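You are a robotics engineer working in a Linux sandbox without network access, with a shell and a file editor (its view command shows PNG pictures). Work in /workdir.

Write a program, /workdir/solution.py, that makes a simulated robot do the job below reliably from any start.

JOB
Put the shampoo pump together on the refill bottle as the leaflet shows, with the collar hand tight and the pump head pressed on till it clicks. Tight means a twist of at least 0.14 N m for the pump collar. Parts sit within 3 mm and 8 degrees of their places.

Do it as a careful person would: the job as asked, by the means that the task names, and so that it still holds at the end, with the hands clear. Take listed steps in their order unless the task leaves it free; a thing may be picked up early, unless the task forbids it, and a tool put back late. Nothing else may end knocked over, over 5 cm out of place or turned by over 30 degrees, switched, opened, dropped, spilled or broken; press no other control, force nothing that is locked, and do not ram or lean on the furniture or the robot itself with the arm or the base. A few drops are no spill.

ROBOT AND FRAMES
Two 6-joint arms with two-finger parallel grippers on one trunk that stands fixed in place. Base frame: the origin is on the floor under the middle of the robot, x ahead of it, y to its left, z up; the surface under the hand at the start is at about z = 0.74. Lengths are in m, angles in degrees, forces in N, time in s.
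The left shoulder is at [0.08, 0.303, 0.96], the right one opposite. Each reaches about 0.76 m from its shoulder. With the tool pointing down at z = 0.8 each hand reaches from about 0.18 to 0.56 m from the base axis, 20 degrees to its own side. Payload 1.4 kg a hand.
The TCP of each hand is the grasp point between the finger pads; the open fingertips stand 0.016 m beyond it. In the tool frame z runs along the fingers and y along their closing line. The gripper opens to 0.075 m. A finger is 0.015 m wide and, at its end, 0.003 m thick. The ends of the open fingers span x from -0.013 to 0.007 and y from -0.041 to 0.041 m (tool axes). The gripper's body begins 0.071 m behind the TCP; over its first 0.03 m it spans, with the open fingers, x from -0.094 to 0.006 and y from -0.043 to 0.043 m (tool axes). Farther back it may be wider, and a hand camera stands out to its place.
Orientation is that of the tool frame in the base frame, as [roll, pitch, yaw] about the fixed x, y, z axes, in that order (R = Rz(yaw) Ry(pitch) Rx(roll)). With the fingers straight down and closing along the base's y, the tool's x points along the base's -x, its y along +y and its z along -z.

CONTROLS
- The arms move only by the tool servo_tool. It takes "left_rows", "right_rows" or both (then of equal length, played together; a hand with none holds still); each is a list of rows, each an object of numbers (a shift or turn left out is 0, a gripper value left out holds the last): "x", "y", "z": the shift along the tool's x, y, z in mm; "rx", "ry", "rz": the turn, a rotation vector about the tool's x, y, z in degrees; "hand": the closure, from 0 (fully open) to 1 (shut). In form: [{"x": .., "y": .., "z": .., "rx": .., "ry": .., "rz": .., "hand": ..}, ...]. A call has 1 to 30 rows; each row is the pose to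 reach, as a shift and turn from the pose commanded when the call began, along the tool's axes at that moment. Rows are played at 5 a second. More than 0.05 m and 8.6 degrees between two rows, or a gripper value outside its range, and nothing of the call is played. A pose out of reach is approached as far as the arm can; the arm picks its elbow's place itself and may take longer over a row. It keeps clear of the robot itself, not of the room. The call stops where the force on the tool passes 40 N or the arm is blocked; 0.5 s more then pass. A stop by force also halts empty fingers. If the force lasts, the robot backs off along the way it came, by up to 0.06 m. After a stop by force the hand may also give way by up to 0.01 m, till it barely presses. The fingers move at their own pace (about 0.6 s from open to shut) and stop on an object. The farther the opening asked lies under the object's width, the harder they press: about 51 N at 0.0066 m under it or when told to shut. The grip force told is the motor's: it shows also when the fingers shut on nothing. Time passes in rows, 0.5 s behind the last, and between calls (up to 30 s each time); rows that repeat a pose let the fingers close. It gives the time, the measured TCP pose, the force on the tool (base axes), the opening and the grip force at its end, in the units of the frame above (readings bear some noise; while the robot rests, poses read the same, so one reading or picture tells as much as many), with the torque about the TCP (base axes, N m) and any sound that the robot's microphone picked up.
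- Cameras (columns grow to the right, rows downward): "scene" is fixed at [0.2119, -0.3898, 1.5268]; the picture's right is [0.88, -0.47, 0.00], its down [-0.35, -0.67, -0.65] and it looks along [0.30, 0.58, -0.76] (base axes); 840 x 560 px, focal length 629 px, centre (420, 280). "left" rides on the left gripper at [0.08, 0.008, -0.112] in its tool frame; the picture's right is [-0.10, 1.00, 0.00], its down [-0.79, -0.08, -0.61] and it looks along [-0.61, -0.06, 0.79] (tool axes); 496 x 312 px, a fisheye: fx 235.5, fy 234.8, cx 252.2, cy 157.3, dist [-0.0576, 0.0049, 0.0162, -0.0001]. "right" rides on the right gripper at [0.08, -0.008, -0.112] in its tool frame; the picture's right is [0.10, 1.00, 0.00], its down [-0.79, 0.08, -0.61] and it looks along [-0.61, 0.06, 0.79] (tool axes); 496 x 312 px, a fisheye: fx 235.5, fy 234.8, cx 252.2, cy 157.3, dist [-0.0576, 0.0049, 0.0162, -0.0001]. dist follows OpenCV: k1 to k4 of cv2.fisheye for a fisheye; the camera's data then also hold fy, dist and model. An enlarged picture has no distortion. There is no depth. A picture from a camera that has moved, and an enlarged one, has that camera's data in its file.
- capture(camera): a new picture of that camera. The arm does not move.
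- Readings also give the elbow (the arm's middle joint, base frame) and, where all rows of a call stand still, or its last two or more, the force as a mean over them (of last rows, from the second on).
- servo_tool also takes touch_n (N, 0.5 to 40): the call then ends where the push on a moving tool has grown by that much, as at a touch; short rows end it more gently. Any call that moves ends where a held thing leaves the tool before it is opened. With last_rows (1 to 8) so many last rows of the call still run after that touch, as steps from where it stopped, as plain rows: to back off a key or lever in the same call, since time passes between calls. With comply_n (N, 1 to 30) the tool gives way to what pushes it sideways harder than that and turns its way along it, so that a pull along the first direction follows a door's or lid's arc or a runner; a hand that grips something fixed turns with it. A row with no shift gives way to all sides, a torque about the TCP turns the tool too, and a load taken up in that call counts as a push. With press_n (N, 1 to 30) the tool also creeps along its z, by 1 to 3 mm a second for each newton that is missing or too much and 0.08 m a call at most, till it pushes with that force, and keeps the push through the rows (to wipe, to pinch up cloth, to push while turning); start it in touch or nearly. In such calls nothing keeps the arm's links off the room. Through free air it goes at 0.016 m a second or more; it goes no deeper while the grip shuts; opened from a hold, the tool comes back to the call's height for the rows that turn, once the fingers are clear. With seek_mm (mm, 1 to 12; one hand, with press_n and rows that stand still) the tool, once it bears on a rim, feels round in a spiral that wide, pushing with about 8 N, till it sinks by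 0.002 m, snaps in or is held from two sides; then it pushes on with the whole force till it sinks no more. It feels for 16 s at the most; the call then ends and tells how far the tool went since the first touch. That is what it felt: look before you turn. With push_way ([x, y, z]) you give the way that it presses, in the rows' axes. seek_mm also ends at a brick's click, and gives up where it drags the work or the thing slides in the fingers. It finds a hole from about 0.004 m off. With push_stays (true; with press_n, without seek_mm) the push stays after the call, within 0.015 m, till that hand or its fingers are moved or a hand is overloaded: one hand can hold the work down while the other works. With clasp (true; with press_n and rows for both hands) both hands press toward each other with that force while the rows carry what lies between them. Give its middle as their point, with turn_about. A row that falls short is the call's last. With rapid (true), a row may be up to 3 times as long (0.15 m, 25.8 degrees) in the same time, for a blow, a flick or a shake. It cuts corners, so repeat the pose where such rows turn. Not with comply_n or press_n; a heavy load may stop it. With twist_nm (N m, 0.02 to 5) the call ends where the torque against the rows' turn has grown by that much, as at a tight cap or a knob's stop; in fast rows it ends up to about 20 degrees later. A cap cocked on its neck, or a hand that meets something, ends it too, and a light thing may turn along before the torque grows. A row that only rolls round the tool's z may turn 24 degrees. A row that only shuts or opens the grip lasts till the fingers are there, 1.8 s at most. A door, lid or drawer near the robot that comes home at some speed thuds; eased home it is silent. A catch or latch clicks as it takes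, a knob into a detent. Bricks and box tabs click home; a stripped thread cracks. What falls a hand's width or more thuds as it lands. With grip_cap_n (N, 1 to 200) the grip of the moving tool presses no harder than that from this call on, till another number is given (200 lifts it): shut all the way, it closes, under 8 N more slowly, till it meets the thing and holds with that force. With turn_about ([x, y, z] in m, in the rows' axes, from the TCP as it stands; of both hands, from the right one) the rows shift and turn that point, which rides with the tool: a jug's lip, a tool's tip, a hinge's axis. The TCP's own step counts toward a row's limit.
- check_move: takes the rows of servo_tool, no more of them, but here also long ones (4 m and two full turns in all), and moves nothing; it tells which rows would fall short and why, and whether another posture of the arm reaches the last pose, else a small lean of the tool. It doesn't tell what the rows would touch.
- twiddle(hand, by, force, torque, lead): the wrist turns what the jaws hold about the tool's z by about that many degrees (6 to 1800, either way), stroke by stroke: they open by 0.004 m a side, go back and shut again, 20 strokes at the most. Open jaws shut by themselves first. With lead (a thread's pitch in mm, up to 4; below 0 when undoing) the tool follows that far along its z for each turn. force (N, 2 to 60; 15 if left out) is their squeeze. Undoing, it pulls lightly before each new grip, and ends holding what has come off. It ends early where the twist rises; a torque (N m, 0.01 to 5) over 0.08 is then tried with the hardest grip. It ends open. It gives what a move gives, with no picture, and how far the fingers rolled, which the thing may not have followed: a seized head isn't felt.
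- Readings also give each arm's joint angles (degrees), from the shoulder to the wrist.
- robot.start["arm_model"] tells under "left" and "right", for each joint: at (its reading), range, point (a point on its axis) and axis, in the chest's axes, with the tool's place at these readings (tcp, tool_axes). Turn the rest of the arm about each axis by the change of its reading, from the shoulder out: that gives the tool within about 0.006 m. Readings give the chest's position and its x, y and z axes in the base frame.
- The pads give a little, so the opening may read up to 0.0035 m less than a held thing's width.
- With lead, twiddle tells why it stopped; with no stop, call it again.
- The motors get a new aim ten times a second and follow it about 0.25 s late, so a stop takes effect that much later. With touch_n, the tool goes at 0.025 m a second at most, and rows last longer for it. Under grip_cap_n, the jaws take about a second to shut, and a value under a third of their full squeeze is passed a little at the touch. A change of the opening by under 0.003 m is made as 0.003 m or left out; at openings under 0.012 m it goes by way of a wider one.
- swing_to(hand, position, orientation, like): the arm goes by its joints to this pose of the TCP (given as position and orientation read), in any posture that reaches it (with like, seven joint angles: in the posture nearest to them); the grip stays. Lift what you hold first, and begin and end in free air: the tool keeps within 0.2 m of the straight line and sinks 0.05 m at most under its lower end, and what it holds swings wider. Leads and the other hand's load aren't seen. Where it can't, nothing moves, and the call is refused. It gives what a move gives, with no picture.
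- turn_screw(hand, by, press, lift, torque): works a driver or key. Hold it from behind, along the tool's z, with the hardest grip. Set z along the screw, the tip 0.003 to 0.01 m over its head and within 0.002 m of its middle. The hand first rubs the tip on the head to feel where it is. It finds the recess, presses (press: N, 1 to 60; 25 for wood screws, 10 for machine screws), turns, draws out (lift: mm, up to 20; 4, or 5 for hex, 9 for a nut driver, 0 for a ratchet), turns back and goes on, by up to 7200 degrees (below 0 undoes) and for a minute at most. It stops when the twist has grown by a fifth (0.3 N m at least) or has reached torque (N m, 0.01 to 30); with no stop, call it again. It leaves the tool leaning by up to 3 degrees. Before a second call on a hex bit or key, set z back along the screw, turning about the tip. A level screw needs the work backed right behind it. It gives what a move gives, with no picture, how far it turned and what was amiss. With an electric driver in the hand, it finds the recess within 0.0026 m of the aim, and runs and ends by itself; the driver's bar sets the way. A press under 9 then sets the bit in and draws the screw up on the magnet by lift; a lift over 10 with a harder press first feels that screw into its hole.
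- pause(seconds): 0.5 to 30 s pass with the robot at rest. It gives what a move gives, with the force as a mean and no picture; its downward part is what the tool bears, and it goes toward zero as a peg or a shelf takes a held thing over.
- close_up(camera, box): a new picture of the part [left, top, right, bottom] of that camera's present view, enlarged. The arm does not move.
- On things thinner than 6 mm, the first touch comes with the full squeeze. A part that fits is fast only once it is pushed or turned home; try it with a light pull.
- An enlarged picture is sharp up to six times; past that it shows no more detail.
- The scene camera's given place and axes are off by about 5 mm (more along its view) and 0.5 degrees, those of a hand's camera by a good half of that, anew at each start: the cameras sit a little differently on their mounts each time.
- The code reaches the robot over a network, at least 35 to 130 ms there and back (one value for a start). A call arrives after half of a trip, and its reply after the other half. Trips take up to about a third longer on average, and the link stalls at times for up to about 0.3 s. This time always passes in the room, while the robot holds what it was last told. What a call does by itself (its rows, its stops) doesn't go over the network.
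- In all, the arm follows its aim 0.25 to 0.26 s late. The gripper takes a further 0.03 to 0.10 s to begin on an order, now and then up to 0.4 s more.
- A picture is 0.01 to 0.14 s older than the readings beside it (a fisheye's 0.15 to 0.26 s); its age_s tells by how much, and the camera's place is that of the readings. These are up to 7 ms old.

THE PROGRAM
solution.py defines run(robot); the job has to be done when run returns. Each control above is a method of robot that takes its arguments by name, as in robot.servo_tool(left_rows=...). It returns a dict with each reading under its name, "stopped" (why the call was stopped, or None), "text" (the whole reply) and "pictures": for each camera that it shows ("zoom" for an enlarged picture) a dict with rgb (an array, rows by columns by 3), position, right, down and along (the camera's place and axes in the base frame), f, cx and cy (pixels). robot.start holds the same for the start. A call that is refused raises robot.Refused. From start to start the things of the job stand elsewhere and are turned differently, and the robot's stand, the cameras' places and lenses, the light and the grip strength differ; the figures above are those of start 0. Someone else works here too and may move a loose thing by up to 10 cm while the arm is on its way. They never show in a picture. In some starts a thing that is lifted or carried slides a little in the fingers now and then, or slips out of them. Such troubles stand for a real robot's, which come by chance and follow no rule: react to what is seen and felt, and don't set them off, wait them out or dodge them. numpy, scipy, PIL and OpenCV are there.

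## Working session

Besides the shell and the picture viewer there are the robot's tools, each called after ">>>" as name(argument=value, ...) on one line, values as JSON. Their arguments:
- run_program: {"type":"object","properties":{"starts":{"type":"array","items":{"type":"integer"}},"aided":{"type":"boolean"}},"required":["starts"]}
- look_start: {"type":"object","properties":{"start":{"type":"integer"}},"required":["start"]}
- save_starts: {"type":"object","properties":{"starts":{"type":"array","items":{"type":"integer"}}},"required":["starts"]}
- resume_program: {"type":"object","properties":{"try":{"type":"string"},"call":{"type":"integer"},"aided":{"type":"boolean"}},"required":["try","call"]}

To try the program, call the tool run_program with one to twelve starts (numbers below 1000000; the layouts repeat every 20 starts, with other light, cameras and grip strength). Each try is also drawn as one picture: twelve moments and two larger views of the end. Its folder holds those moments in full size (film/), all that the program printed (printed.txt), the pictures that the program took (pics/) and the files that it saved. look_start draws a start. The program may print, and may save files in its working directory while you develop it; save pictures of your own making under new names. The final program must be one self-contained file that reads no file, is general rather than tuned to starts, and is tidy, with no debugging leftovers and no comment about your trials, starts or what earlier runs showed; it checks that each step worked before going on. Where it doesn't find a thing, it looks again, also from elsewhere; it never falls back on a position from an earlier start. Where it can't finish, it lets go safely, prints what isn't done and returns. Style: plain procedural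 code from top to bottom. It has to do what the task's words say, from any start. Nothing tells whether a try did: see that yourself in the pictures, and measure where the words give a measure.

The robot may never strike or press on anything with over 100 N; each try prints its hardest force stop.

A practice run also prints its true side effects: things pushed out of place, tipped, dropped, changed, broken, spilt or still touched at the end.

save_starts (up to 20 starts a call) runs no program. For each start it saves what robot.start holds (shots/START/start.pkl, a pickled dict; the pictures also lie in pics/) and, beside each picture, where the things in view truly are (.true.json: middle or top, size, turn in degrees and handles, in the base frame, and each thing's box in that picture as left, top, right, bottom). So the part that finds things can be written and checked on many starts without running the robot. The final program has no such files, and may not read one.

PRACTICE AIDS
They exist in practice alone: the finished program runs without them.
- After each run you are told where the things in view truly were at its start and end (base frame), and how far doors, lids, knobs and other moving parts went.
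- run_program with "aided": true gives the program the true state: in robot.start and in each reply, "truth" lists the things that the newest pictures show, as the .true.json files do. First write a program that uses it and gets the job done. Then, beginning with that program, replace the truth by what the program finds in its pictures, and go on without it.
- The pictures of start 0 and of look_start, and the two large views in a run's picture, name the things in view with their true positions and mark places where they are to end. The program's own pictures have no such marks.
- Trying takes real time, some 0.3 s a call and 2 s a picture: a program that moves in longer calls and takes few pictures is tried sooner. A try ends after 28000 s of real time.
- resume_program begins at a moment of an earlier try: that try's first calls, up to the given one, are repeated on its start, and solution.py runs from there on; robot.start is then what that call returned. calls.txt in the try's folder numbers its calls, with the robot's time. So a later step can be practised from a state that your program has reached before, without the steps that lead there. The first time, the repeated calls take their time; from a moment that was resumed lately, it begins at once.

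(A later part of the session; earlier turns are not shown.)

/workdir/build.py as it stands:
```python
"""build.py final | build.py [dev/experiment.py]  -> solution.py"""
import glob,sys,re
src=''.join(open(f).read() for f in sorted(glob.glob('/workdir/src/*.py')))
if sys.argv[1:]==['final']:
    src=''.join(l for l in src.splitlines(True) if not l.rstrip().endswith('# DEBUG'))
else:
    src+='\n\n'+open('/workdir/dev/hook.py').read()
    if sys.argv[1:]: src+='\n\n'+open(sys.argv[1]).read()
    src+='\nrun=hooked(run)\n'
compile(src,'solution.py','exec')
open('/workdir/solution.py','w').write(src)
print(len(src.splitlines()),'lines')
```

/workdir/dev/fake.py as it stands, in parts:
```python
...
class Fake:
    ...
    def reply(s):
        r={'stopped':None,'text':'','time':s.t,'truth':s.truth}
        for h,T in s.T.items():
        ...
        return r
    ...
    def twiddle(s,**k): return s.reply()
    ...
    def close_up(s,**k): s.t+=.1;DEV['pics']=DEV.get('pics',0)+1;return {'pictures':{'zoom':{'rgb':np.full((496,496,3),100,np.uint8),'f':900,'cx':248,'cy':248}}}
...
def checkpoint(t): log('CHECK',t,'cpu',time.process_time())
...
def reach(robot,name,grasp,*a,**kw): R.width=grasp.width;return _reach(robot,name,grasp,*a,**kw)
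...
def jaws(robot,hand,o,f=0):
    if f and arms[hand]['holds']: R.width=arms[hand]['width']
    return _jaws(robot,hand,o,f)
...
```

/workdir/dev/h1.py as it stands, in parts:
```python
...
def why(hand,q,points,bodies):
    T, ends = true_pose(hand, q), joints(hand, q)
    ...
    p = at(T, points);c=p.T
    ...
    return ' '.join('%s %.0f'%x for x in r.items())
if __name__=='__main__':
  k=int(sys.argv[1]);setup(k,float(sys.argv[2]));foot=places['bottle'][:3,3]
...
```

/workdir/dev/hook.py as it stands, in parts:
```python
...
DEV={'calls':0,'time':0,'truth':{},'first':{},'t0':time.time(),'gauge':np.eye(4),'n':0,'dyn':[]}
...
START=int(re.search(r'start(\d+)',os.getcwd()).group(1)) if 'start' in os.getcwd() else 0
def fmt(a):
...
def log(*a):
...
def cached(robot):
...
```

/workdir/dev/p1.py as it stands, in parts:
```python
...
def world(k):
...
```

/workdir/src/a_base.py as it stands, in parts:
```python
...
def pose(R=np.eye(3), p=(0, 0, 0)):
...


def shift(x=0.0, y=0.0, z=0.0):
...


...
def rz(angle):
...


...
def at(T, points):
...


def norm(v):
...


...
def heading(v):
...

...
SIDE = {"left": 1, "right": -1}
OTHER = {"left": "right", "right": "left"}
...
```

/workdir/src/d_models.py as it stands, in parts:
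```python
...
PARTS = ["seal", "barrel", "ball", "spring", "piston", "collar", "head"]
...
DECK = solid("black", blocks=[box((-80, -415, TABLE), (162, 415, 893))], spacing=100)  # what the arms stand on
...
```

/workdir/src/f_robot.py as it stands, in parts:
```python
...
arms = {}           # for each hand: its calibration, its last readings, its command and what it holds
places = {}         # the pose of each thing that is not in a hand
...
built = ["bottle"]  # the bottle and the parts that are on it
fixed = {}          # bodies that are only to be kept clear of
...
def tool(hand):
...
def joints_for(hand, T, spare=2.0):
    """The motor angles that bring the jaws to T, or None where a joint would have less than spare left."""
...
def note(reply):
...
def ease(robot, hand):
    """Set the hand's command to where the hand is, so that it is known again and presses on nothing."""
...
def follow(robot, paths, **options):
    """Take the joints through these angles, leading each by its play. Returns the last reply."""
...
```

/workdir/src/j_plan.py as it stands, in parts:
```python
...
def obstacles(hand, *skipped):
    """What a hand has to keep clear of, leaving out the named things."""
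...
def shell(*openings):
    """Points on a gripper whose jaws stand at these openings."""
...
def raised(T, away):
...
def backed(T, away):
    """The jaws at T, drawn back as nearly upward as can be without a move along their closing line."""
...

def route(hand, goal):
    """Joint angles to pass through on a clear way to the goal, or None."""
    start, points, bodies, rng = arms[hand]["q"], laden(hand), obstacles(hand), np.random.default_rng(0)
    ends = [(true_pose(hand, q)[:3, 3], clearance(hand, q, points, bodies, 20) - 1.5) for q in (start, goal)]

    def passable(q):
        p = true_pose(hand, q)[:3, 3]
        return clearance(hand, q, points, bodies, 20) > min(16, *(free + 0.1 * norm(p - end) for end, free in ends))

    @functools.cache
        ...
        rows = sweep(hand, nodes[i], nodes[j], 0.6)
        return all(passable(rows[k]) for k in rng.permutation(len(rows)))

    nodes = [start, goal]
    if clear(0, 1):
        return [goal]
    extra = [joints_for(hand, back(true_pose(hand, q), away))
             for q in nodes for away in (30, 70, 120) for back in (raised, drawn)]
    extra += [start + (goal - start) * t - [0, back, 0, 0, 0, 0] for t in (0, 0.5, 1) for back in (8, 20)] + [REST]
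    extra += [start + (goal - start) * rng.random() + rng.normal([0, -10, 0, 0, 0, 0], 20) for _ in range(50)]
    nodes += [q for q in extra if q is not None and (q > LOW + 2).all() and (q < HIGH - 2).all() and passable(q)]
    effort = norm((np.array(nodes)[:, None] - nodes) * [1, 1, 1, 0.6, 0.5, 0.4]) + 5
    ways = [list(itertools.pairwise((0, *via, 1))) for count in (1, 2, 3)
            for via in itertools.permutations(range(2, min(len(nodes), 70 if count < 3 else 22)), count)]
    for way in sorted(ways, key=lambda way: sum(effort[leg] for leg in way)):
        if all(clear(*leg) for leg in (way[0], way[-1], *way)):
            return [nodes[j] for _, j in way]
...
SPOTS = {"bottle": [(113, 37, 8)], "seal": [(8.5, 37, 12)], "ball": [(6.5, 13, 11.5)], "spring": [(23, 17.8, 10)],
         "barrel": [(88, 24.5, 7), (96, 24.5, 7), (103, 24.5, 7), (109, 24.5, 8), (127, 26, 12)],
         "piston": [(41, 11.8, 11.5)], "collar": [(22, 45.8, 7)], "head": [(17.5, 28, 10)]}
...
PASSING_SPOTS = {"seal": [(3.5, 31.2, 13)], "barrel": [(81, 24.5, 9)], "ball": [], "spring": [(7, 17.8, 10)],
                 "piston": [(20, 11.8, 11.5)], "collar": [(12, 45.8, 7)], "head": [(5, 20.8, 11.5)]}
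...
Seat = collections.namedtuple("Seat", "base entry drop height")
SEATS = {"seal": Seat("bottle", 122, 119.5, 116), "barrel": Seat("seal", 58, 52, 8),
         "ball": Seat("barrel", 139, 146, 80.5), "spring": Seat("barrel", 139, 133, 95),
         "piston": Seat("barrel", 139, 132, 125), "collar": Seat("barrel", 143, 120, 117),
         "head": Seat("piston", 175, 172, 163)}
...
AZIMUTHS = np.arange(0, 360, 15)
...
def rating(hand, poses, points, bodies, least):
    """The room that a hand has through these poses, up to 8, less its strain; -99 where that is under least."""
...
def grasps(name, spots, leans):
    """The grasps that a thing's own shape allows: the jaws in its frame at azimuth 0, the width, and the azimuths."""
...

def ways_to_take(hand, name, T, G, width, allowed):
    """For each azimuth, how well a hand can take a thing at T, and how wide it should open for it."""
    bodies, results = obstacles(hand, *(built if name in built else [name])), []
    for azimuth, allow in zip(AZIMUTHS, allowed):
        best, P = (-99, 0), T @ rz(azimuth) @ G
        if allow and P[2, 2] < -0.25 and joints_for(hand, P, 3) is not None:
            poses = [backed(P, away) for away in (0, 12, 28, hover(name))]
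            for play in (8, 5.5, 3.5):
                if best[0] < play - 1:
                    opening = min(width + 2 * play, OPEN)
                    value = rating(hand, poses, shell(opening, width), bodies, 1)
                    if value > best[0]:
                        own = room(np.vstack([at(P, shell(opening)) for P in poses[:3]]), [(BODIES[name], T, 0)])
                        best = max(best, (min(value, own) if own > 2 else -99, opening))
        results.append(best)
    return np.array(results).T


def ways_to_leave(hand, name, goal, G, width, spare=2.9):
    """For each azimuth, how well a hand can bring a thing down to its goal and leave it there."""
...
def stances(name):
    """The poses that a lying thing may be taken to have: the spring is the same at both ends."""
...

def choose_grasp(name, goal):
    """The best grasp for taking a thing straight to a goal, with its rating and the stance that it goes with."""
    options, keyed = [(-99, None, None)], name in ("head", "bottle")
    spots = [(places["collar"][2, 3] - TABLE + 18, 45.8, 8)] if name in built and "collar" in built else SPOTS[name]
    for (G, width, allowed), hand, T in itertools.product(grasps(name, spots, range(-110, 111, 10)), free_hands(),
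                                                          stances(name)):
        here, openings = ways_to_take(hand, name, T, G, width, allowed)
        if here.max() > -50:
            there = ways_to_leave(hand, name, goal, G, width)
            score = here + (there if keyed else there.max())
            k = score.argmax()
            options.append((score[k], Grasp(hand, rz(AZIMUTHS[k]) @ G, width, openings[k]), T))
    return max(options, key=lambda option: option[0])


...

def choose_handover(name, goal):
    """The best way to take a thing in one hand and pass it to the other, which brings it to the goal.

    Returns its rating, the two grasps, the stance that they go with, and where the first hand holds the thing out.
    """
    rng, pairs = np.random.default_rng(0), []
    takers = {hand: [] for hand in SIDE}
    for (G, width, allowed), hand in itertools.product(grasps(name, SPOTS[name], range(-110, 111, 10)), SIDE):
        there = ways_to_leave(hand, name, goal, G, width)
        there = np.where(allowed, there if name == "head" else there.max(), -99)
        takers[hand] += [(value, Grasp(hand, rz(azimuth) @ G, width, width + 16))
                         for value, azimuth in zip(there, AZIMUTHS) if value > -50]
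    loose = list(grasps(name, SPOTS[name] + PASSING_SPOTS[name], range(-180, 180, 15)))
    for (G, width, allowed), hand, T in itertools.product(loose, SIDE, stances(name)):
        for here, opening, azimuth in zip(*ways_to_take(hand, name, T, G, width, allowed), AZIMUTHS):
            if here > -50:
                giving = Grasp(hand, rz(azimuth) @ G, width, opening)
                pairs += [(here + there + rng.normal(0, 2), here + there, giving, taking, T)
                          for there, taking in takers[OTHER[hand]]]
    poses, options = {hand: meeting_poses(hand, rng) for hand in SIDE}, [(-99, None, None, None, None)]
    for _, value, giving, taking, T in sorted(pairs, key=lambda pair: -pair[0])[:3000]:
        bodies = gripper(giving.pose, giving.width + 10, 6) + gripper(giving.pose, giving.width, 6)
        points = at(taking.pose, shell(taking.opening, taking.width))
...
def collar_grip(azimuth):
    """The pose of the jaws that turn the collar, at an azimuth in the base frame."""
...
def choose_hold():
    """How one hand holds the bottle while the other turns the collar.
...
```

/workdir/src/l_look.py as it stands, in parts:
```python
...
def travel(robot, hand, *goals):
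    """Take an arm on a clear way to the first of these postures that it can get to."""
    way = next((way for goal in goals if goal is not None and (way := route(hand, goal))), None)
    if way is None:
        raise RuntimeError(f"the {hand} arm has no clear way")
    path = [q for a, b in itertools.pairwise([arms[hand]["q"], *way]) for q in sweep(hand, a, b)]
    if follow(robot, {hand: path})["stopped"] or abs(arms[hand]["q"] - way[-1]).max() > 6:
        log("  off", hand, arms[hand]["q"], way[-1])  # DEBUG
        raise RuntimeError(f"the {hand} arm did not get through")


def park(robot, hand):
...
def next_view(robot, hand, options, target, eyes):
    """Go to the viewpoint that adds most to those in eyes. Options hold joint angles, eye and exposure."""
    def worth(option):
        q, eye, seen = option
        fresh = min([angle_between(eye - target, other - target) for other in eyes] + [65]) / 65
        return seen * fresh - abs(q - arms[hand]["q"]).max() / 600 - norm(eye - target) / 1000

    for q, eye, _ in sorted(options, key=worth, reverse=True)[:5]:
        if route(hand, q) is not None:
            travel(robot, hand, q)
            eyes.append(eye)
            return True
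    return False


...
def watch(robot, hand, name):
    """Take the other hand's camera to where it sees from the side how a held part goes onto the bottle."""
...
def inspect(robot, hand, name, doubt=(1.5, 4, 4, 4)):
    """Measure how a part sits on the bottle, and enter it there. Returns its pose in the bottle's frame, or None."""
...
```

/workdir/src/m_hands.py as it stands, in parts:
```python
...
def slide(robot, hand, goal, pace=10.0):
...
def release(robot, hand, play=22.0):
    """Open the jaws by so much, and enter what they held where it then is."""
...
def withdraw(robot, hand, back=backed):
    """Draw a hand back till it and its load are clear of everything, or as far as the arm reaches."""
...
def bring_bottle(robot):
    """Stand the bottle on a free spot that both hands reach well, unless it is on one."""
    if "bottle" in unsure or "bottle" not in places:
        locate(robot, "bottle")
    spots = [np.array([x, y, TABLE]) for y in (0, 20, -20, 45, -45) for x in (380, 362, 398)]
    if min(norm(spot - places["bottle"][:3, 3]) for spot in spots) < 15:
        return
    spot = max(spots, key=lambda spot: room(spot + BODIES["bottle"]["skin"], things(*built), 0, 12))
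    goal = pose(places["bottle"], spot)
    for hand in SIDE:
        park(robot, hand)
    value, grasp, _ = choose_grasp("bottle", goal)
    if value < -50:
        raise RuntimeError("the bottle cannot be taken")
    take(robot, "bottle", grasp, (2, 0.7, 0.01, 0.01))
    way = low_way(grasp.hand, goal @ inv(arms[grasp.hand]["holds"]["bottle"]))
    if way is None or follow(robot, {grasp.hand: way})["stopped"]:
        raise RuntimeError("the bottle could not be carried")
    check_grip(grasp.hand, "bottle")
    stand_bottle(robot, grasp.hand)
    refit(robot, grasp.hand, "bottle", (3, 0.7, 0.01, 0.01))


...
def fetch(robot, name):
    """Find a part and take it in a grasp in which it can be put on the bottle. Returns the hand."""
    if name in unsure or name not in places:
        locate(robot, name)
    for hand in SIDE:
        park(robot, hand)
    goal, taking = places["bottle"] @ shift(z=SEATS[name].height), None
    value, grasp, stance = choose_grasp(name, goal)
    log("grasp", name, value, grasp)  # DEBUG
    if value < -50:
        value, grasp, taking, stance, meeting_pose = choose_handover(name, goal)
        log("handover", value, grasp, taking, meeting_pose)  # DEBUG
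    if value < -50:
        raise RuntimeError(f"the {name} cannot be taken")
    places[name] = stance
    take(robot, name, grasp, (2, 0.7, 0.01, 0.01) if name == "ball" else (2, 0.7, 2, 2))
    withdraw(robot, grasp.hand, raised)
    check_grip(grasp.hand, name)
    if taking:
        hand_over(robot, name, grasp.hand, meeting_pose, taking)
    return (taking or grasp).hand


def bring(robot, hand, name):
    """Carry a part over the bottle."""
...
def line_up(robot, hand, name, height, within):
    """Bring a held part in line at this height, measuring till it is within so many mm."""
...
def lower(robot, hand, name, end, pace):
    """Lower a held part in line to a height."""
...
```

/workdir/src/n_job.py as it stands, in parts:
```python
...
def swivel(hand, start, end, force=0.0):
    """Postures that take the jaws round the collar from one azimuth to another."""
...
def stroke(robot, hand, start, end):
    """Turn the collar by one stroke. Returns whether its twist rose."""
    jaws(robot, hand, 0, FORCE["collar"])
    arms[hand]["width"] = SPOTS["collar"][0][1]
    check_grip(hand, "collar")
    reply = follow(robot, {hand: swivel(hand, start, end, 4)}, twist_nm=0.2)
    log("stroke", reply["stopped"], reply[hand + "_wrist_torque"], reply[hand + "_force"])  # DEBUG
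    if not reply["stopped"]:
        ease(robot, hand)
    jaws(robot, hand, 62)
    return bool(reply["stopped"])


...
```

View /workdir/pics/v.png

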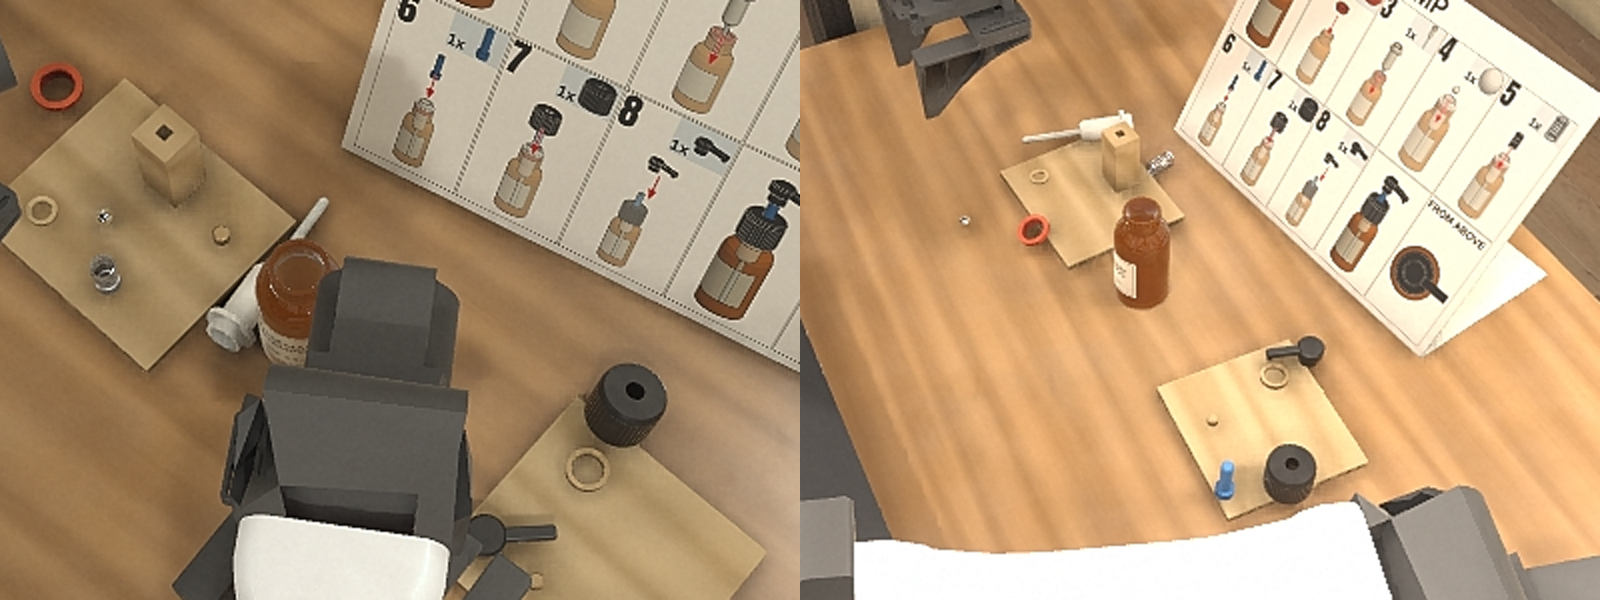

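```bash
cd /workdir/dev && cat > g1.py <<'EOF'
from h1 import *
def upto(k,name):
    world(k);fixed['deck']=(DECK,np.eye(4),1.0)
    spot=pose(places['bottle'],(380,0,740));places['bottle']=spot
    for n in PARTS[:PARTS.index(name)]: places[n]=spot@shift(z=SEATS[n].height);built.append(n)
    return spot@shift(z=SEATS[name].height)
if __name__=='__main__':
  k,name=int(sys.argv[1]),sys.argv[2];goal=upto(k,name)
  res=[]
  for (G,width,allowed),hand,T in itertools.product(grasps(name,SPOTS[name]+PASSING_SPOTS[name],range(-180,180,10)),SIDE,stances(name)):
    there=None
    for az in AZIMUTHS:
        P=T@rz(az)@G
        if P[2,2]>-.25: continue
        q=joints_for(hand,P,3)
        if q is None: continue
        bodies=obstacles(hand,name);op=width+7
        vals=[rating(hand,[backed(P,a)],shell(op,width),bodies,-50) for a in (0,12,28,50)]
        if there is None: there=ways_to_leave(hand,name,goal,G,width).max()
        res.append((min(vals),hand,fmt(G),az,fmt(P),np.round(vals),q.round(),why(hand,q,shell(op,width),bodies),round(there)))
  res.sort(key=lambda r:-r[0])
  for r in res[:8]: print(*r[1:])
  print('direct')
  for r in [r for r in res if r[-1]>-50][:6]: print(*r[1:])
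EOF
python3 g1.py 13 barrel; python3 g1.py 7 spring
```

```text
left <[  6.7   0.  105.2] z[-0.98  0.   -0.17]> 195 <[491.5  49.6 761.2] z[ 0.06 -0.22 -0.97]> [1. 8. 8. 8.] [25. 65. 55. 50. 82. 29.] lo 5 ends 146 cam 30 pts 1 limb 30 1
left <[  6.2   0.  106.3] z[-0.94  0.   -0.34]> 195 <[490.3  49.5 760.9] z[ 0.23 -0.19 -0.95]> [1. 8. 8. 8.] [26. 55. 74. 32. 87. 32.] lo 4 ends 149 cam 30 pts 1 limb 30 3
left <[ 6.7  0.  98.2] z[-0.98  0.   -0.17]> 195 <[498.4  50.1 760.3] z[ 0.06 -0.22 -0.97]> [-0.  8.  8.  8.] [24. 67. 51. 52. 81. 29.] lo 4 ends 145 cam 30 pts 0 limb 30 1
left <[ 6.2  0.  99.3] z[-0.94  0.   -0.34]> 195 <[497.2  49.9 759.9] z[ 0.23 -0.19 -0.95]> [-0.  7.  8.  8.] [26. 56. 72. 33. 87. 31.] lo 3 ends 148 cam 30 pts -0 limb 30 3
left <[  4.7   0.  101.3] z[-0.77  0.   -0.64]> 210 <[495.   50.6 758.3] z[ 0.57 -0.32 -0.76]> [-1.  2.  8.  8.] [ 26.  44. 108. -15.  89.  41.] lo -1 ends 124 cam 30 pts -1 limb 30 4
right <[  6.7   0.  105.2] z[-0.98  0.   -0.17]> 135 <[491.7  43.2 759.2] z[ 0.03  0.73 -0.69]> [-1.  2.  8.  8.] [25. 68. 63. 20. 49. 37.] lo -1 ends 93 cam 30 pts -3 limb 30 1
right <[  8.   0. 110.] z[-1.  0. -0.]> 135 <[487.1  42.  760.7] z[-0.14  0.73 -0.67]> [-1.  7.  7.  7.] [25. 81. 36. 46. 43. 28.] lo 0 ends 87 cam 30 pts 13 limb 30 -105
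left <[ 6.3  0.  87.6] z[-0.77  0.   -0.64]> 210 <[508.7  52.3 757.8] z[ 0.57 -0.32 -0.76]> [-1. -1.  6.  8.] [ 25.  45. 104. -13.  89.  40.] lo -1 ends 124 cam 30 pts -2 limb 30 -99
direct
left <[  6.7   0.  105.2] z[-0.98  0.   -0.17]> 195 <[491.5  49.6 761.2] z[ 0.06 -0.22 -0.97]> [1. 8. 8. 8.] [25. 65. 55. 50. 82. 29.] lo 5 ends 146 cam 30 pts 1 limb 30 1
left <[  6.2   0.  106.3] z[-0.94  0.   -0.34]> 195 <[490.3  49.5 760.9] z[ 0.23 -0.19 -0.95]> [1. 8. 8. 8.] [26. 55. 74. 32. 87. 32.] lo 4 ends 149 cam 30 pts 1 limb 30 3
left <[ 6.7  0.  98.2] z[-0.98  0.   -0.17]> 195 <[498.4  50.1 760.3] z[ 0.06 -0.22 -0.97]> [-0.  8.  8.  8.] [24. 67. 51. 52. 81. 29.] lo 4 ends 145 cam 30 pts 0 limb 30 1
left <[ 6.2  0.  99.3] z[-0.94  0.   -0.34]> 195 <[497.2  49.9 759.9] z[ 0.23 -0.19 -0.95]> [-0.  7.  8.  8.] [26. 56. 72. 33. 87. 31.] lo 3 ends 148 cam 30 pts -0 limb 30 3
left <[  4.7   0.  101.3] z[-0.77  0.   -0.64]> 210 <[495.   50.6 758.3] z[ 0.57 -0.32 -0.76]> [-1.  2.  8.  8.] [ 26.  44. 108. -15.  89.  41.] lo -1 ends 124 cam 30 pts -1 limb 30 4
right <[  6.7   0.  105.2] z[-0.98  0.   -0.17]> 135 <[491.7  43.2 759.2] z[ 0.03  0.73 -0.69]> [-1.  2.  8.  8.] [25. 68. 63. 20. 49. 37.] lo -1 ends 93 cam 30 pts -3 limb 30 1
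left <[ 7.   0.  14.2] z[-0.77  0.   -0.64]> 345 <[603.7 330.8 757.9] z[ 0.51 -0.73 -0.45]> [-0.  4.  8.  7.] [-19.  73.  60.  20.  30.  12.] lo -0 ends 69 cam 30 pts -3 limb 30 -99
left <[-7.   0.  15.8] z[0.77 0.   0.64]> 195 <[603.9 330.8 757.9] z[ 0.51 -0.73 -0.45]> [-0.  4.  8.  7.] [-19.  73.  60.  20.  30.  12.] lo -0 ends 69 cam 30 pts -3 limb 30 -99
left <[-9.1  0.  18.6] z[0.94 0.   0.34]> 255 <[605.9 323.9 762.9] z[ 0.3   0.01 -0.95]> [-2.  0.  5.  7.] [ -1.  70.  43.  49.  89. -11.] lo 9 ends 156 cam 30 pts -1 limb 30 -106
left <[ 9.1  0.  11.4] z[-0.94  0.   -0.34]> 285 <[605.7 324.  763. ] z[ 0.3   0.01 -0.95]> [-2.  0.  5.  7.] [ -1.  70.  43.  49.  89. -11.] lo 9 ends 156 cam 30 pts -1 limb 30 -99
left <[-9.1  0.  18.6] z[0.94 0.   0.34]> 270 <[605.5 321.6 762.5] z[ 0.34  0.24 -0.91]> [-2.  1.  6.  8.] [  4.  67.  52.  42. 105. -12.] lo 6 ends 147 cam 30 pts -2 limb 30 -106
left <[ 9.1  0.  11.4] z[-0.94  0.   -0.34]> 270 <[605.3 321.7 762.5] z[ 0.34  0.24 -0.91]> [-2.  1.  6.  8.] [  3.  67.  52.  42. 105. -12.] lo 6 ends 147 cam 30 pts -2 limb 30 -99
left <[-9.1  0.  18.6] z[0.94 0.   0.34]> 300 <[604.7 317.8 759.9] z[ 0.42  0.64 -0.64]> [-3.  1.  7.  8.] [ 12.  70.  59.  28. 135. -17.] lo 1 ends 94 cam 30 pts -3 limb 30 -106
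left <[ 9.1  0.  11.4] z[-0.94  0.   -0.34]> 240 <[604.5 317.8 759.9] z[ 0.42  0.64 -0.64]> [-3.  0.  7.  8.] [ 12.  70.  59.  28. 135. -17.] lo 1 ends 94 cam 30 pts -3 limb 30 -99
direct
left <[ 7.   0.  30.2] z[-0.77  0.   -0.64]> 345 <[587.9 333.4 758.8] z[ 0.51 -0.73 -0.45]> [-4.  1.  8.  8.] [-20.  70.  67.  18.  30.  10.] lo 1 ends 69 cam 30 pts -4 limb 30 4
left <[ 8.2  0.  28.9] z[-0.87  0.   -0.5 ]> 330 <[589.3 332.8 760.9] z[ 0.36 -0.64 -0.67]> [-4.  3.  7.  6.] [-16.  73.  48.  45.  43.  -6.] lo 2 ends 109 cam 30 pts -4 limb 30 4
left <[ 9.1  0.  27.4] z[-0.94  0.   -0.34]> 225 <[588.4 319.2 758.8] z[ 0.45  0.78 -0.44]> [-5. -2.  4.  8.] [ 15.  71.  69.  12. 150. -25.] lo 1 ends 55 cam 30 pts -5 limb 30 3
left <[ 5.7  0.  31.3] z[-0.64  0.   -0.77]> 345 <[586.6 332.5 758.1] z[ 0.65 -0.65 -0.39]> [-7. -1.  8.  8.] [-20.  64.  86. -14.  33.  25.] lo 0 ends 61 cam 30 pts -7 limb 30 5
left <[ 7.   0.  30.2] z[-0.77  0.   -0.64]> 330 <[587.8 332.2 760.1] z[ 0.52 -0.6  -0.61]> [-7. -0.  6.  8.] [-17.  62.  74.  16.  43.   3.] lo 2 ends 101 cam 30 pts -7 limb 30 4
left <[ 7.   0.  30.2] z[-0.77  0.   -0.64]> 225 <[585.9 321.5 758. ] z[ 0.73  0.57 -0.38]> [-0. -8. -1.  8.] [ 14.  62. 100. -38. 136. -48.] lo -0 ends 49 cam 30 pts -16 limb 30 4
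```

```bash
cd /workdir && python3 - <<'EOF'
p='src/j_plan.py';s=open(p).read()
s=s.replace('def ways_to_take(hand, name, T, G, width, allowed):','def ways_to_take(hand, name, T, G, width, allowed, least):')
s=s.replace('value = rating(hand, poses, shell(opening, width), bodies, 1)','value = rating(hand, poses, shell(opening, width), bodies, least)')
s=s.replace('def choose_grasp(name, goal):','def choose_grasp(name, goal, least):')
s=s.replace('here, openings = ways_to_take(hand, name, T, G, width, allowed)','here, openings = ways_to_take(hand, name, T, G, width, allowed, least)')
s=s.replace('def choose_handover(name, goal):','def choose_handover(name, goal, least):')
s=s.replace('zip(*ways_to_take(hand, name, T, G, width, allowed), AZIMUTHS)','zip(*ways_to_take(hand, name, T, G, width, allowed, least), AZIMUTHS)')
s=s.replace('(103, 24.5, 7), (109, 24.5, 8), (127, 26, 12)]','(103, 24.5, 7), (104, 24.5, 9.5), (109, 24.5, 8),\n                    (127, 26, 12)]')
open(p,'w').write(s)
p='src/m_hands.py';s=open(p).read()
s=s.replace('''choose_grasp("bottle", goal)''','''choose_grasp("bottle", goal, 0)''')
s=s.replace('''    value, grasp, stance = choose_grasp(name, goal)
    log("grasp", name, value, grasp)  # DEBUG
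    if value < -50:
        value, grasp, taking, stance, meeting_pose = choose_handover(name, goal)
        log("handover", value, grasp, taking, meeting_pose)  # DEBUG
    if value < -50:
        raise RuntimeError(f"the {name} cannot be taken")
''','''    for least in (0.5, -3.5):
        value, grasp, stance = choose_grasp(name, goal, least)
        log("grasp", name, value, grasp)  # DEBUG
        if value < -50:
            value, grasp, taking, stance, meeting_pose = choose_handover(name, goal, least)
            log("handover", value, grasp, taking, meeting_pose)  # DEBUG
        if value > -50:
            break
    else:
        raise RuntimeError(f"the {name} cannot be taken")
''')
open(p,'w').write(s)
EOF
python3 build.py && (for k in 13 7 3 0 15 4; do echo $k; done | OMP_NUM_THREADS=1 OPENBLAS_NUM_THREADS=1 xargs -P2 -n1 python3 dev/fake.py 2>&1 | tail -60); grep -c PROBLEM /tmp/fake_start{13,7,3,0,15,4}/log.txt | grep -v ':0'; grep -h "grasp \|handover" /tmp/fake_start{13,7}/log.txt | grep -v "at grasp" | cut -c1-250
```

```text
2180 lines
The pump is assembled.
13 sim 585.9000000000017 calls 396 pics 119 cpu 23.231114939
The pump is assembled.
7 sim 636.0000000000001 calls 441 pics 130 cpu 36.99257051
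The pump is assembled.
3 sim 679.1000000000016 calls 490 pics 142 cpu 27.28798156
The pump is assembled.
0 sim 622.4999999999998 calls 430 pics 127 cpu 21.318913628
The pump is assembled.
15 sim 608.600000000002 calls 399 pics 119 cpu 25.938915163
The pump is assembled.
4 sim 612.7000000000022 calls 408 pics 122 cpu 31.318729204
17 36s grasp seal 13.82 [left, <[ 1.  -0.  20.5] z[-0.  0. -1.] y-0>, 37, 53.00]
39 70s grasp barrel 5.35 [left, <[ -8.3  -2.2 108.2] z[ 0.91  0.24 -0.34] y15>, 24.50, 31.50]
64 112s grasp ball 6.17 [left, <[-0.3 -1.  18. ] z[ 0.  0. -1.] y-105>, 13, 24.00]
85 155s grasp spring 13.10 [left, <[-0.  -0.8 33. ] z[ 0.    0.17 -0.98] y90>, 17.80, 33.80]
107 190s grasp piston 15.94 [right, <[-0.5 -0.9 52.5] z[ 0.09  0.15 -0.98] y60>, 11.80, 27.80]
129 224s grasp collar 14.98 [right, <[-2.6 -4.6 26.7] z[ 0.32  0.56 -0.77] y-120>, 45.80, 61.80]
354 534s grasp head 15.55 [right, <[ 2.4 -1.4 27.2] z[-0.15  0.09 -0.98] y-30>, 28, 44.00]
16 30s grasp seal 15.64 [left, <[-0.8  3.  20.1] z[ 0.04 -0.17 -0.98] y105>, 37, 53.00]
38 63s grasp barrel -94.36 [left, <[-5.4 -3.1 84.7] z[0.81 0.47 0.34] y30>, 24.50, 40.50]
38 63s handover 27.63 [left, <[-4.9 -2.8 73.9] z[0.61 0.35 0.71] y30>, 24.50, 40.50] [right, <[  7.4   4.3 108.2] z[-0.81 -0.47 -0.34] y-150>, 24.50, 40.50] <[ 442.7  -75.9 1057.7] z[ 0.03 -1.   -0.01] y-178>
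77 138s grasp ball 7.85 [left, <[-1.  -0.3 18. ] z[ 0.  0. -1.] y-165>, 13, 29.00]
97 170s grasp spring -99 None
97 170s handover -99 None None None
97 170s grasp spring 4.57 [left, <[-1.5 -5.5 31.3] z[ 0.17  0.62 -0.77] y75>, 17.80, 33.80]
120 211s grasp piston 15.94 [right, <[-2.1 -2.1 52.2] z[ 0.12  0.12 -0.98] y-135>, 11.80, 27.80]
142 243s grasp collar 15.50 [right, <[-3.2  0.9 28.2] z[ 0.33 -0.09 -0.94] y165>, 45.80, 61.80]
399 579s grasp head 14.60 [right, <[ 8.   2.1 23.2] z[-0.74 -0.2  -0.64] y15>, 28, 44.00]
```

```bash
cd /workdir && cat dev/x_b.py | head -120; cat build.py; ls runs/011_start9 runs/012*; grep -h "" runs/011_start0/log.txt | tail -40 | cut -c1-260
```

```text
def settle(*a,**k): pass
def friction(robot):
    rng=np.random.default_rng(START)
    home={h:joints_for(h,shift(rng.uniform(360,420),s*160,940)@rz(-s*rng.uniform(0,20))@ry(180)) for h,s in SIDE.items()}
    follow(robot,{h:sweep(h,arms[h]['q'],home[h]) for h in SIDE})
    out=[]
    for i in range(70):
        paths={};rec={}
        kind='approach' if i%2 else 'dither';n=int(rng.choice([1,2,4])) if kind=='approach' else int(rng.choice([4,6,8]))
        for h in SIDE:
            q=arms[h]['q'];t=q+rng.uniform(-.45,.45,6)+np.clip(home[h]-q,-.1,.1);s=rng.choice([-1,1],6)
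            if kind=='approach':
                d=rng.choice([.5,1,1.6])
                paths[h]=[t-s*(d+PLAY)]*2+[t+s*(PLAY-d*(1-(k+1)/n)) for k in range(n)]+[t+s*PLAY]
                rec[h]=dict(d=d)
            else:
                A=rng.choice([1,1.4,1.8,2.3,3]);fade=rng.choice([0,.5,.8])
                paths[h]=[t+s*PLAY*A*(-1)**k*(1-fade*k/(n-1)) for k in range(n)]+[t]
                rec[h]=dict(A=A,fade=fade)
            rec[h].update(kind=kind,n=n,s=s,t=t,q0=q,c0=arms[h]['command'],path=paths[h],h=h,start=START)
        command(robot,paths)
        for h in SIDE: out.append(dict(rec[h],q=arms[h]['q']))
    dump('fric.pkl',out)
def tell(robot,hand,*a):
    r=DEV['reply'];close_up(robot,hand,at(places['bottle'],[0,0,130]),60);t=DEV['truth'];c,b=t['pump collar'],t['refill bottle']
    log(*a,'F',r[hand+'_force'],'M',r[hand+'_wrist_torque'],'lag',arms[hand]['command']-arms[hand]['q'],'tcp',tool(hand),'w',arms[hand]['opening'],'collar',c['centre'][:2],c['yaw'],c['tilt'],c['foot_top_z'][0]*1e3-740,'bottle',b['centre'][:2],b['yaw'],b['tilt'])
def thread(robot,mode):
    SEATS['collar']=('bottle',107,12)
    locate(robot,'bottle');move_bottle(robot,pose(places['bottle'],(370,0,TABLE)),True)
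    hand=fetch(robot,'collar');line_up(robot,hand,'collar',134,2);lower(robot,hand,'collar',124,110)
    tell(robot,hand,'placed');release(robot,hand,12);withdraw(robot,hand,45);park(robot,OTHER[hand])
    z=DEV['truth']['pump collar']['foot_top_z'][0]*1e3-740;z=z if z>80 else 117
    P=lambda a,up=0: pose(rz(a),places['bottle'][:3,3])@shift(z=z+up)@grip_pose(20,0,5)
    bodies=obstacles(hand,'bottle','collar');ok=[rating(hand,[P(a),P(a,-10)],shell(58),bodies,5)>-50 for a in range(0,720,10)]
    runs=[(len(g),g[-1][0]*10) for v,g in((v,list(g)) for v,g in itertools.groupby(enumerate(ok),lambda x:x[1])) if v]
    n,a0=max(runs);span=min(10*(n-1),180);log('stroke',hand,n,a0)
    if mode[0]=='twiddle': a0-=span//2
    jaws(robot,hand,58);travel(robot,hand,joints_for(hand,P(a0,50)));glide(robot,hand,P(a0),6)
    if mode[0]=='twiddle':
        for i in range(4):
            note(robot.twiddle(hand=hand,by=360,force=20,torque=.2,lead=3));tell(robot,hand,'twiddled')
        return
    up=0
    for stroke in range(7):
        jaws(robot,hand,0,30);tell(robot,hand,'gripped')
        for a in range(0,span,60):
            path=[joints_for(hand,P(a0-b,up-(b-a)/120),-1) for b in np.arange(a+6,min(a+60,span)+1,6)]
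            r=follow(robot,{hand:path},**mode[1]);tell(robot,hand,'turned',a)
            if not r['stopped']: ease(robot,hand)
            up=min(0,at(inv(P(0)),tool(hand)[:3,3])[2]*-1)
            if r['stopped']: break
        jaws(robot,hand,58);tell(robot,hand,'opened')
        up=max(-20,DEV['truth']['pump collar']['foot_top_z'][0]*1e3-740-z)
        now=heading(tool(hand)[:3,0])+180;back=(a0-now)%360
        follow(robot,{hand:[joints_for(hand,P(a0-back*(1-t),up),-1) for t in np.linspace(0,1,int(back/7)+2)[1:]]})
def run(robot):
    cached(robot)
    modes={9:('twiddle',),0:('own',dict(press_n=10)),1:('own',dict(press_n=18)),16:('own',dict(press_n=15,twist_nm=.2)),10:('own',dict(press_n=25,twist_nm=.25))}
    thread(robot,modes[START]) if START in modes else friction(robot)
"""build.py final | build.py [dev/experiment.py]  -> solution.py"""
import glob,sys,re
src=''.join(open(f).read() for f in sorted(glob.glob('/workdir/src/*.py')))
if sys.argv[1:]==['final']:
    src=''.join(l for l in src.splitlines(True) if not l.rstrip().endswith('# DEBUG'))
else:
    src+='\n\n'+open('/workdir/dev/hook.py').read()
    if sys.argv[1:]: src+='\n\n'+open(sys.argv[1]).read()
    src+='\nrun=hooked(run)\n'
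compile(src,'solution.py','exec')
open('/workdir/solution.py','w').write(src)
print(len(src.splitlines()),'lines')
runs/011_start9:
calls.txt
dyn.pkl
film
film.png
log.txt
ov
pics
printed.txt
solution.py
state_ball.pkl
state_barrel.pkl
state_bottle.pkl
state_collar.pkl
state_piston.pkl
state_seal.pkl
state_spring.pkl

runs/012_start0:
calls.txt
dyn.pkl
film
film.png
log.txt
ov
pics
printed.txt
solution.py

runs/012_start1:
calls.txt
dyn.pkl
film
film.png
log.txt
ov
pics
printed.txt
solution.py

runs/012_start10:
calls.txt
dyn.pkl
film
film.png
log.txt
ov
pics
printed.txt
solution.py

runs/012_start12:
calls.txt
dyn.pkl
film
film.png
log.txt
pics
printed.txt
solution.py

runs/012_start16:
calls.txt
dyn.pkl
film
film.png
log.txt
ov
pics
printed.txt
solution.py

runs/012_start2:
calls.txt
dyn.pkl
film
film.png
log.txt
pics
printed.txt
solution.py

runs/012_start3:
calls.txt
dyn.pkl
film
film.png
log.txt
pics
printed.txt
solution.py

runs/012_start4:
calls.txt
dyn.pkl
film
film.png
log.txt
pics
printed.txt
solution.py

runs/012_start6:
calls.txt
dyn.pkl
film
film.png
log.txt
pics
printed.txt
solution.py

runs/012_start7:
calls.txt
dyn.pkl
film
film.png
log.txt
pics
printed.txt
solution.py

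runs/012_start8:
calls.txt
dyn.pkl
film
film.png
log.txt
pics
printed.txt
solution.py

runs/012_start9:
calls.txt
dyn.pkl
film
film.png
log.txt
ov
pics
printed.txt
solution.py
18 29s refit bottle 0.43 [ 0.06  0.37 -0.06 -0.    0.    0.  ]
21 33s at grasp [-0.16 -0.15  0.97  0.09 -0.07  0.22]
22 35s gripped 36.90 31.80
22 35s carry 10 0
23 36s lifted [ 3.62 -1.11  5.74 -0.16 -0.8   0.02] [-3.20, -0.40, -3.90]
29 46s    TRUTH bottle [367.  -7. 801.] tilt 0 yaw -163.00 z [  0. 122.] age 0 err [-1.04 -2.26  0.  ] tilt 0.00 
29 46s CHECKPOINT bottle
35 59s   candidate seal <[492.6 274.1 749. ] z[0. 0. 1.] y-8> 0.47 <[491.8 274.4 749.1] z[0. 0. 1.] y-8> 0.89
35 59s   candidate seal <[492.7 275.1 762.3] z[-0.01 -0.13 -0.99] y67> 0.44 <[492.5 275.4 764. ] z[-0.07 -0.11 -0.99] y67> 0.61
35 59s    TRUTH seal [496. 260. 753.] tilt 0 yaw 87.00 z [ 8. 19.] age 0 err [ 0.21 -1.03  1.64] tilt 0.18 
35 59s grasp seal left 15.69 [7.69, 8.00] lean -0.00 h 20.50 [37, 53.00]
38 66s refit seal 0.97 [ 0.33  1.49  0.21 -0.18 -0.01  0.  ]
40 68s refit seal 0.97 [-0.25  0.34 -0.53  0.17  0.32 -0.  ]
45 74s at grasp [ 0.49 -1.14 -0.45 -0.13 -0.19 -0.19]
46 76s gripped 36.10 6.50
53 91s measure seal {seal: 0.93, bottle: 0.54} held [-0.28  0.15  0.4   0.22 -0.04  0.09] base [ 1.09 -1.43  3.86 -0.06 -0.11  0.  ]
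53 91s   miss [ 4.1  -3.06  5.06] 0.85
57 94s measure seal {seal: 0.90, bottle: 0.51} held [-0.23  0.06  0.23 -0.08  0.09  0.05] base [ 0.35  0.1  -0.5  -0.01 -0.    0.  ]
57 94s   miss [ 0.26  0.54 -0.06] 0.18
57 94s lower 124 114
62 100s   entry [-1.23  1.55 -0.85] [1.30, -1.10, -1.40]
63 101s   end [-1.11 -0.07 -1.79] [0.70, -0.60, 3.60]
65 101s    TRUTH seal [367.  -8. 862.] tilt 0 yaw -39.00 z [116. 127.] age 0 
69 104s    TRUTH bottle [367.  -7. 801.] tilt 0 yaw -163.00 z [  0. 122.] age 0 err [ 0.11 -3.48  3.36] tilt 0.00 
69 104s    TRUTH seal [367.  -8. 862.] tilt 0 yaw -39.00 z [116. 127.] age 0 err [ 0.11 -2.48  2.86] tilt 0.00 
69 104s CHECKPOINT seal
76 123s   candidate barrel <[594.8 295.7 743.5] z[-0.33  0.93  0.15] y31> 0.35 <[594.9 292.9 748.9] z[-0.32  0.94  0.13] y28> 0.95
76 123s   candidate barrel <[540.5 486.3 767.3] z[ 0.21 -0.97 -0.1 ] y6> 0.32 <[532.8 484.4 773.2] z[ 0.29 -0.95 -0.14] y8> 0.28
76 123s    TRUTH barrel [580. 337. 759.] tilt 83 yaw -163.00 z [-7. 44.] age 0 err [ 0.37 -0.64 -1.83] tilt 82.72 
76 123s Traceback (most recent call last):
  File "solution.py", line 1674, in g
    try: f(Spy(robot))
         ~^^^^^^^^^^^^
  File "solution.py", line 1691, in run
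    hand=fetch(robot,name)
  File "solution.py", line 1582, in fetch
    raise RuntimeError(f"the {name} cannot be taken")
RuntimeError: the barrel cannot be taken

76 123s real 536.27 cpu 12.91
```

```bash
cd /workdir && cat > dev/x_c.py <<'EOF'
def tell(robot,hand,*a):
    r=DEV['reply'];close_up(robot,hand,at(places['bottle'],[0,0,130]),60);t=DEV['truth'];c,b=t['pump collar'],t['refill bottle']
    log(*a,'F',r[hand+'_force'],'M',r[hand+'_wrist_torque'],'Mo',r[OTHER[hand]+'_wrist_torque'],'lag6 %.2f'%(arms[hand]['command']-arms[hand]['q'])[5],'az %.1f'%heading(-tool(hand)[:3,0]),'z %.1f'%(tool(hand)[2,3]-740),'w',arms[hand]['opening'],'collar',c['yaw'],c['tilt'],c['foot_top_z'][0]*1e3-740,'bottle',b['centre'][:2],b['yaw'],b['tilt'])
_mouth=mouth
def thread(robot,mode):
    global mouth
    SEATS['collar']=Seat('bottle',122,120,117)
    mouth=lambda n:_mouth('bottle' if n=='piston' else n)
    bring_bottle(robot)
    hand=fetch(robot,'collar');bring(robot,hand,'collar');watch(robot,hand,'collar');line_up(robot,hand,'collar',131,1);lower(robot,hand,'collar',114.5,2.5)
    tell(robot,hand,'placed');release(robot,hand);withdraw(robot,hand);built.append('collar')
    places['collar']=places['bottle']@shift(z=117);inspect(robot,hand,'collar')
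    for h in SIDE: park(robot,h)
    value,grasp,start,end=choose_hold();log('hold',value,grasp,start,end)
    holder,hand=grasp.hand,OTHER[grasp.hand]
    reach(robot,'bottle',grasp,(2,.7,.01,.01));ease(robot,holder);jaws(robot,hand,62)
    if mode=='twiddle': start=start-(start-end)/2
    travel(robot,hand,joints_for(hand,raised(collar_grip(start),40)))
    inspect(robot,hand,'collar',(1.5,2,1,1));slide(robot,hand,collar_grip(start),6);checkpoint('ready')
    if mode=='twiddle':
        for by in (40,90,360,360,360,360,360,90):
            note(robot.twiddle(hand=hand,by=by,force=20,torque=.2,lead=3));tell(robot,hand,'twiddled',by)
        return
    tight=0
    for k in range(34):
        inspect(robot,hand,'collar',(1.5,2,1,1));slide(robot,hand,collar_grip(start),6)
        jaws(robot,hand,0,20 if tight<2 else 35 if tight<4 else 60);tell(robot,hand,'gripped',tight)
        near=DEV['truth']['pump collar']['foot_top_z'][0]*1e3-740<109.5
        n=5 if near else 1
        for i in range(n):
            r=follow(robot,{hand:swivel(hand,start+(end-start)*i/n,start+(end-start)*(i+1)/n,mode)});tell(robot,hand,'  turned',i)
            if r['stopped']: break
        tight+=abs(r[hand+'_wrist_torque'][2])>.22
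        ease(robot,hand);jaws(robot,hand,62)
        follow(robot,{hand:swivel(hand,start-(start-heading(-tool(hand)[:3,0])+20)%360+20,start)})
        if tight>=6: break
_run=run
def run(robot):
    modes={0:4,10:0,9:'twiddle',16:8}
    if START not in modes: return _run(robot)
    cached(robot);thread(robot,modes[START])
EOF
python3 - <<'EOF'
p='/workdir/src/n_job.py';s=open(p).read()
s=s.replace('''reply[hand + "_force"])  # DEBUG
    if not reply["stopped"]:''','''reply[hand + "_force"], heading(-tool(hand)[:3, 0]))  # DEBUG
    if not reply["stopped"]:''')
open(p,'w').write(s)
EOF
python3 build.py dev/x_c.py && python3 dev/fake.py 10 | tail -3; tail -5 /tmp/fake_start10/log.txt | cut -c1-200; python3 dev/fake.py 9 | tail -3; tail -3 /tmp/fake_start9/log.txt | cut -c1-200
```

```text
2223 lines
10 sim 848.500000000007 calls 696 pics 286 cpu 12.02067503
686 833s   turned 1 F [0, 0, 0] M [0, 0, 0] Mo [0, 0, 0] lag6 0.00 az 51.0 z 151.0 w 57.20 collar 74.00 18 -1.00 bottle [0.51, 0.05] -58.00 0
688 836s   turned 2 F [0, 0, 0] M [0, 0, 0] Mo [0, 0, 0] lag6 0.00 az 19.0 z 151.0 w 57.20 collar 74.00 18 -1.00 bottle [0.51, 0.05] -58.00 0
690 838s   turned 3 F [0, 0, 0] M [0, 0, 0] Mo [0, 0, 0] lag6 0.00 az -13.0 z 151.0 w 57.20 collar 74.00 18 -1.00 bottle [0.51, 0.05] -58.00 0
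692 840s   turned 4 F [0, 0, 0] M [0, 0, 0] Mo [0, 0, 0] lag6 -0.00 az -45.0 z 151.0 w 57.20 collar 74.00 18 -1.00 bottle [0.51, 0.05] -58.00 0
696 849s real 10.72 cpu 12.01
RuntimeError: the right arm has no clear way

9 sim 66.9 calls 37 pics 10 cpu 8.428418466
RuntimeError: the right arm has no clear way

37 67s real 7.30 cpu 8.43
```

```bash
cd /workdir && python3 - <<'EOF'
p='src/j_plan.py';s=open(p).read()
s=s.replace('''def route(hand, goal):
    """Joint angles to pass through on a clear way to the goal, or None."""''','''def route(hand, goal, berth):
    """Joint angles to pass through on a way to the goal that gives everything this berth, or None."""''')
s=s.replace("> min(16, *(free + 0.1 * norm(p - end) for end, free in ends))","> min(berth, *(free + berth * norm(p - end) / 160\n                                                                         for end, free in ends))")
s=s.replace('''    extra += [start + (goal - start) * t - [0, back''','''    extra += [q + [swing, 0, 0, 0, 0, 0] for q in nodes for swing in (-15, 15)]
    extra += [start + (goal - start) * t - [0, back''')
open(p,'w').write(s)
p='src/l_look.py';s=open(p).read()
s=s.replace('''    way = next((way for goal in goals if goal is not None and (way := route(hand, goal))), None)
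''','''    ways = (route(hand, goal, berth) for berth in (16, 7) for goal in goals if goal is not None)
    way = next(filter(None, ways), None)
''')
s=s.replace("if route(hand, q) is not None:","if route(hand, q, 16):")
open(p,'w').write(s)
EOF
python3 build.py dev/x_c.py && python3 dev/fake.py 9 | tail -3; tail -3 /tmp/fake_start9/log.txt | cut -c1-200; for k in 0 16; do python3 dev/fake.py $k | tail -3; done
```

```text
2226 lines
9 sim 88.89999999999996 calls 66 pics 22 cpu 6.874890785
64 89s twiddled 360 F [0, 0, 0] M [0, 0, 0] Mo [0, 0, 0] lag6 0.00 az 35.0 z 151.0 w 62.00 collar 81.00 17 -3.00 bottle [0.53, -0.04] -100.00 0
66 89s twiddled 90 F [0, 0, 0] M [0, 0, 0] Mo [0, 0, 0] lag6 0.00 az 35.0 z 151.0 w 62.00 collar 81.00 17 -3.00 bottle [0.53, -0.04] -100.00 0
66 89s real 5.83 cpu 6.87
0 sim 565.2000000000038 calls 663 pics 286 cpu 11.391535687
16 sim 850.1000000000071 calls 696 pics 286 cpu 9.38382617
```

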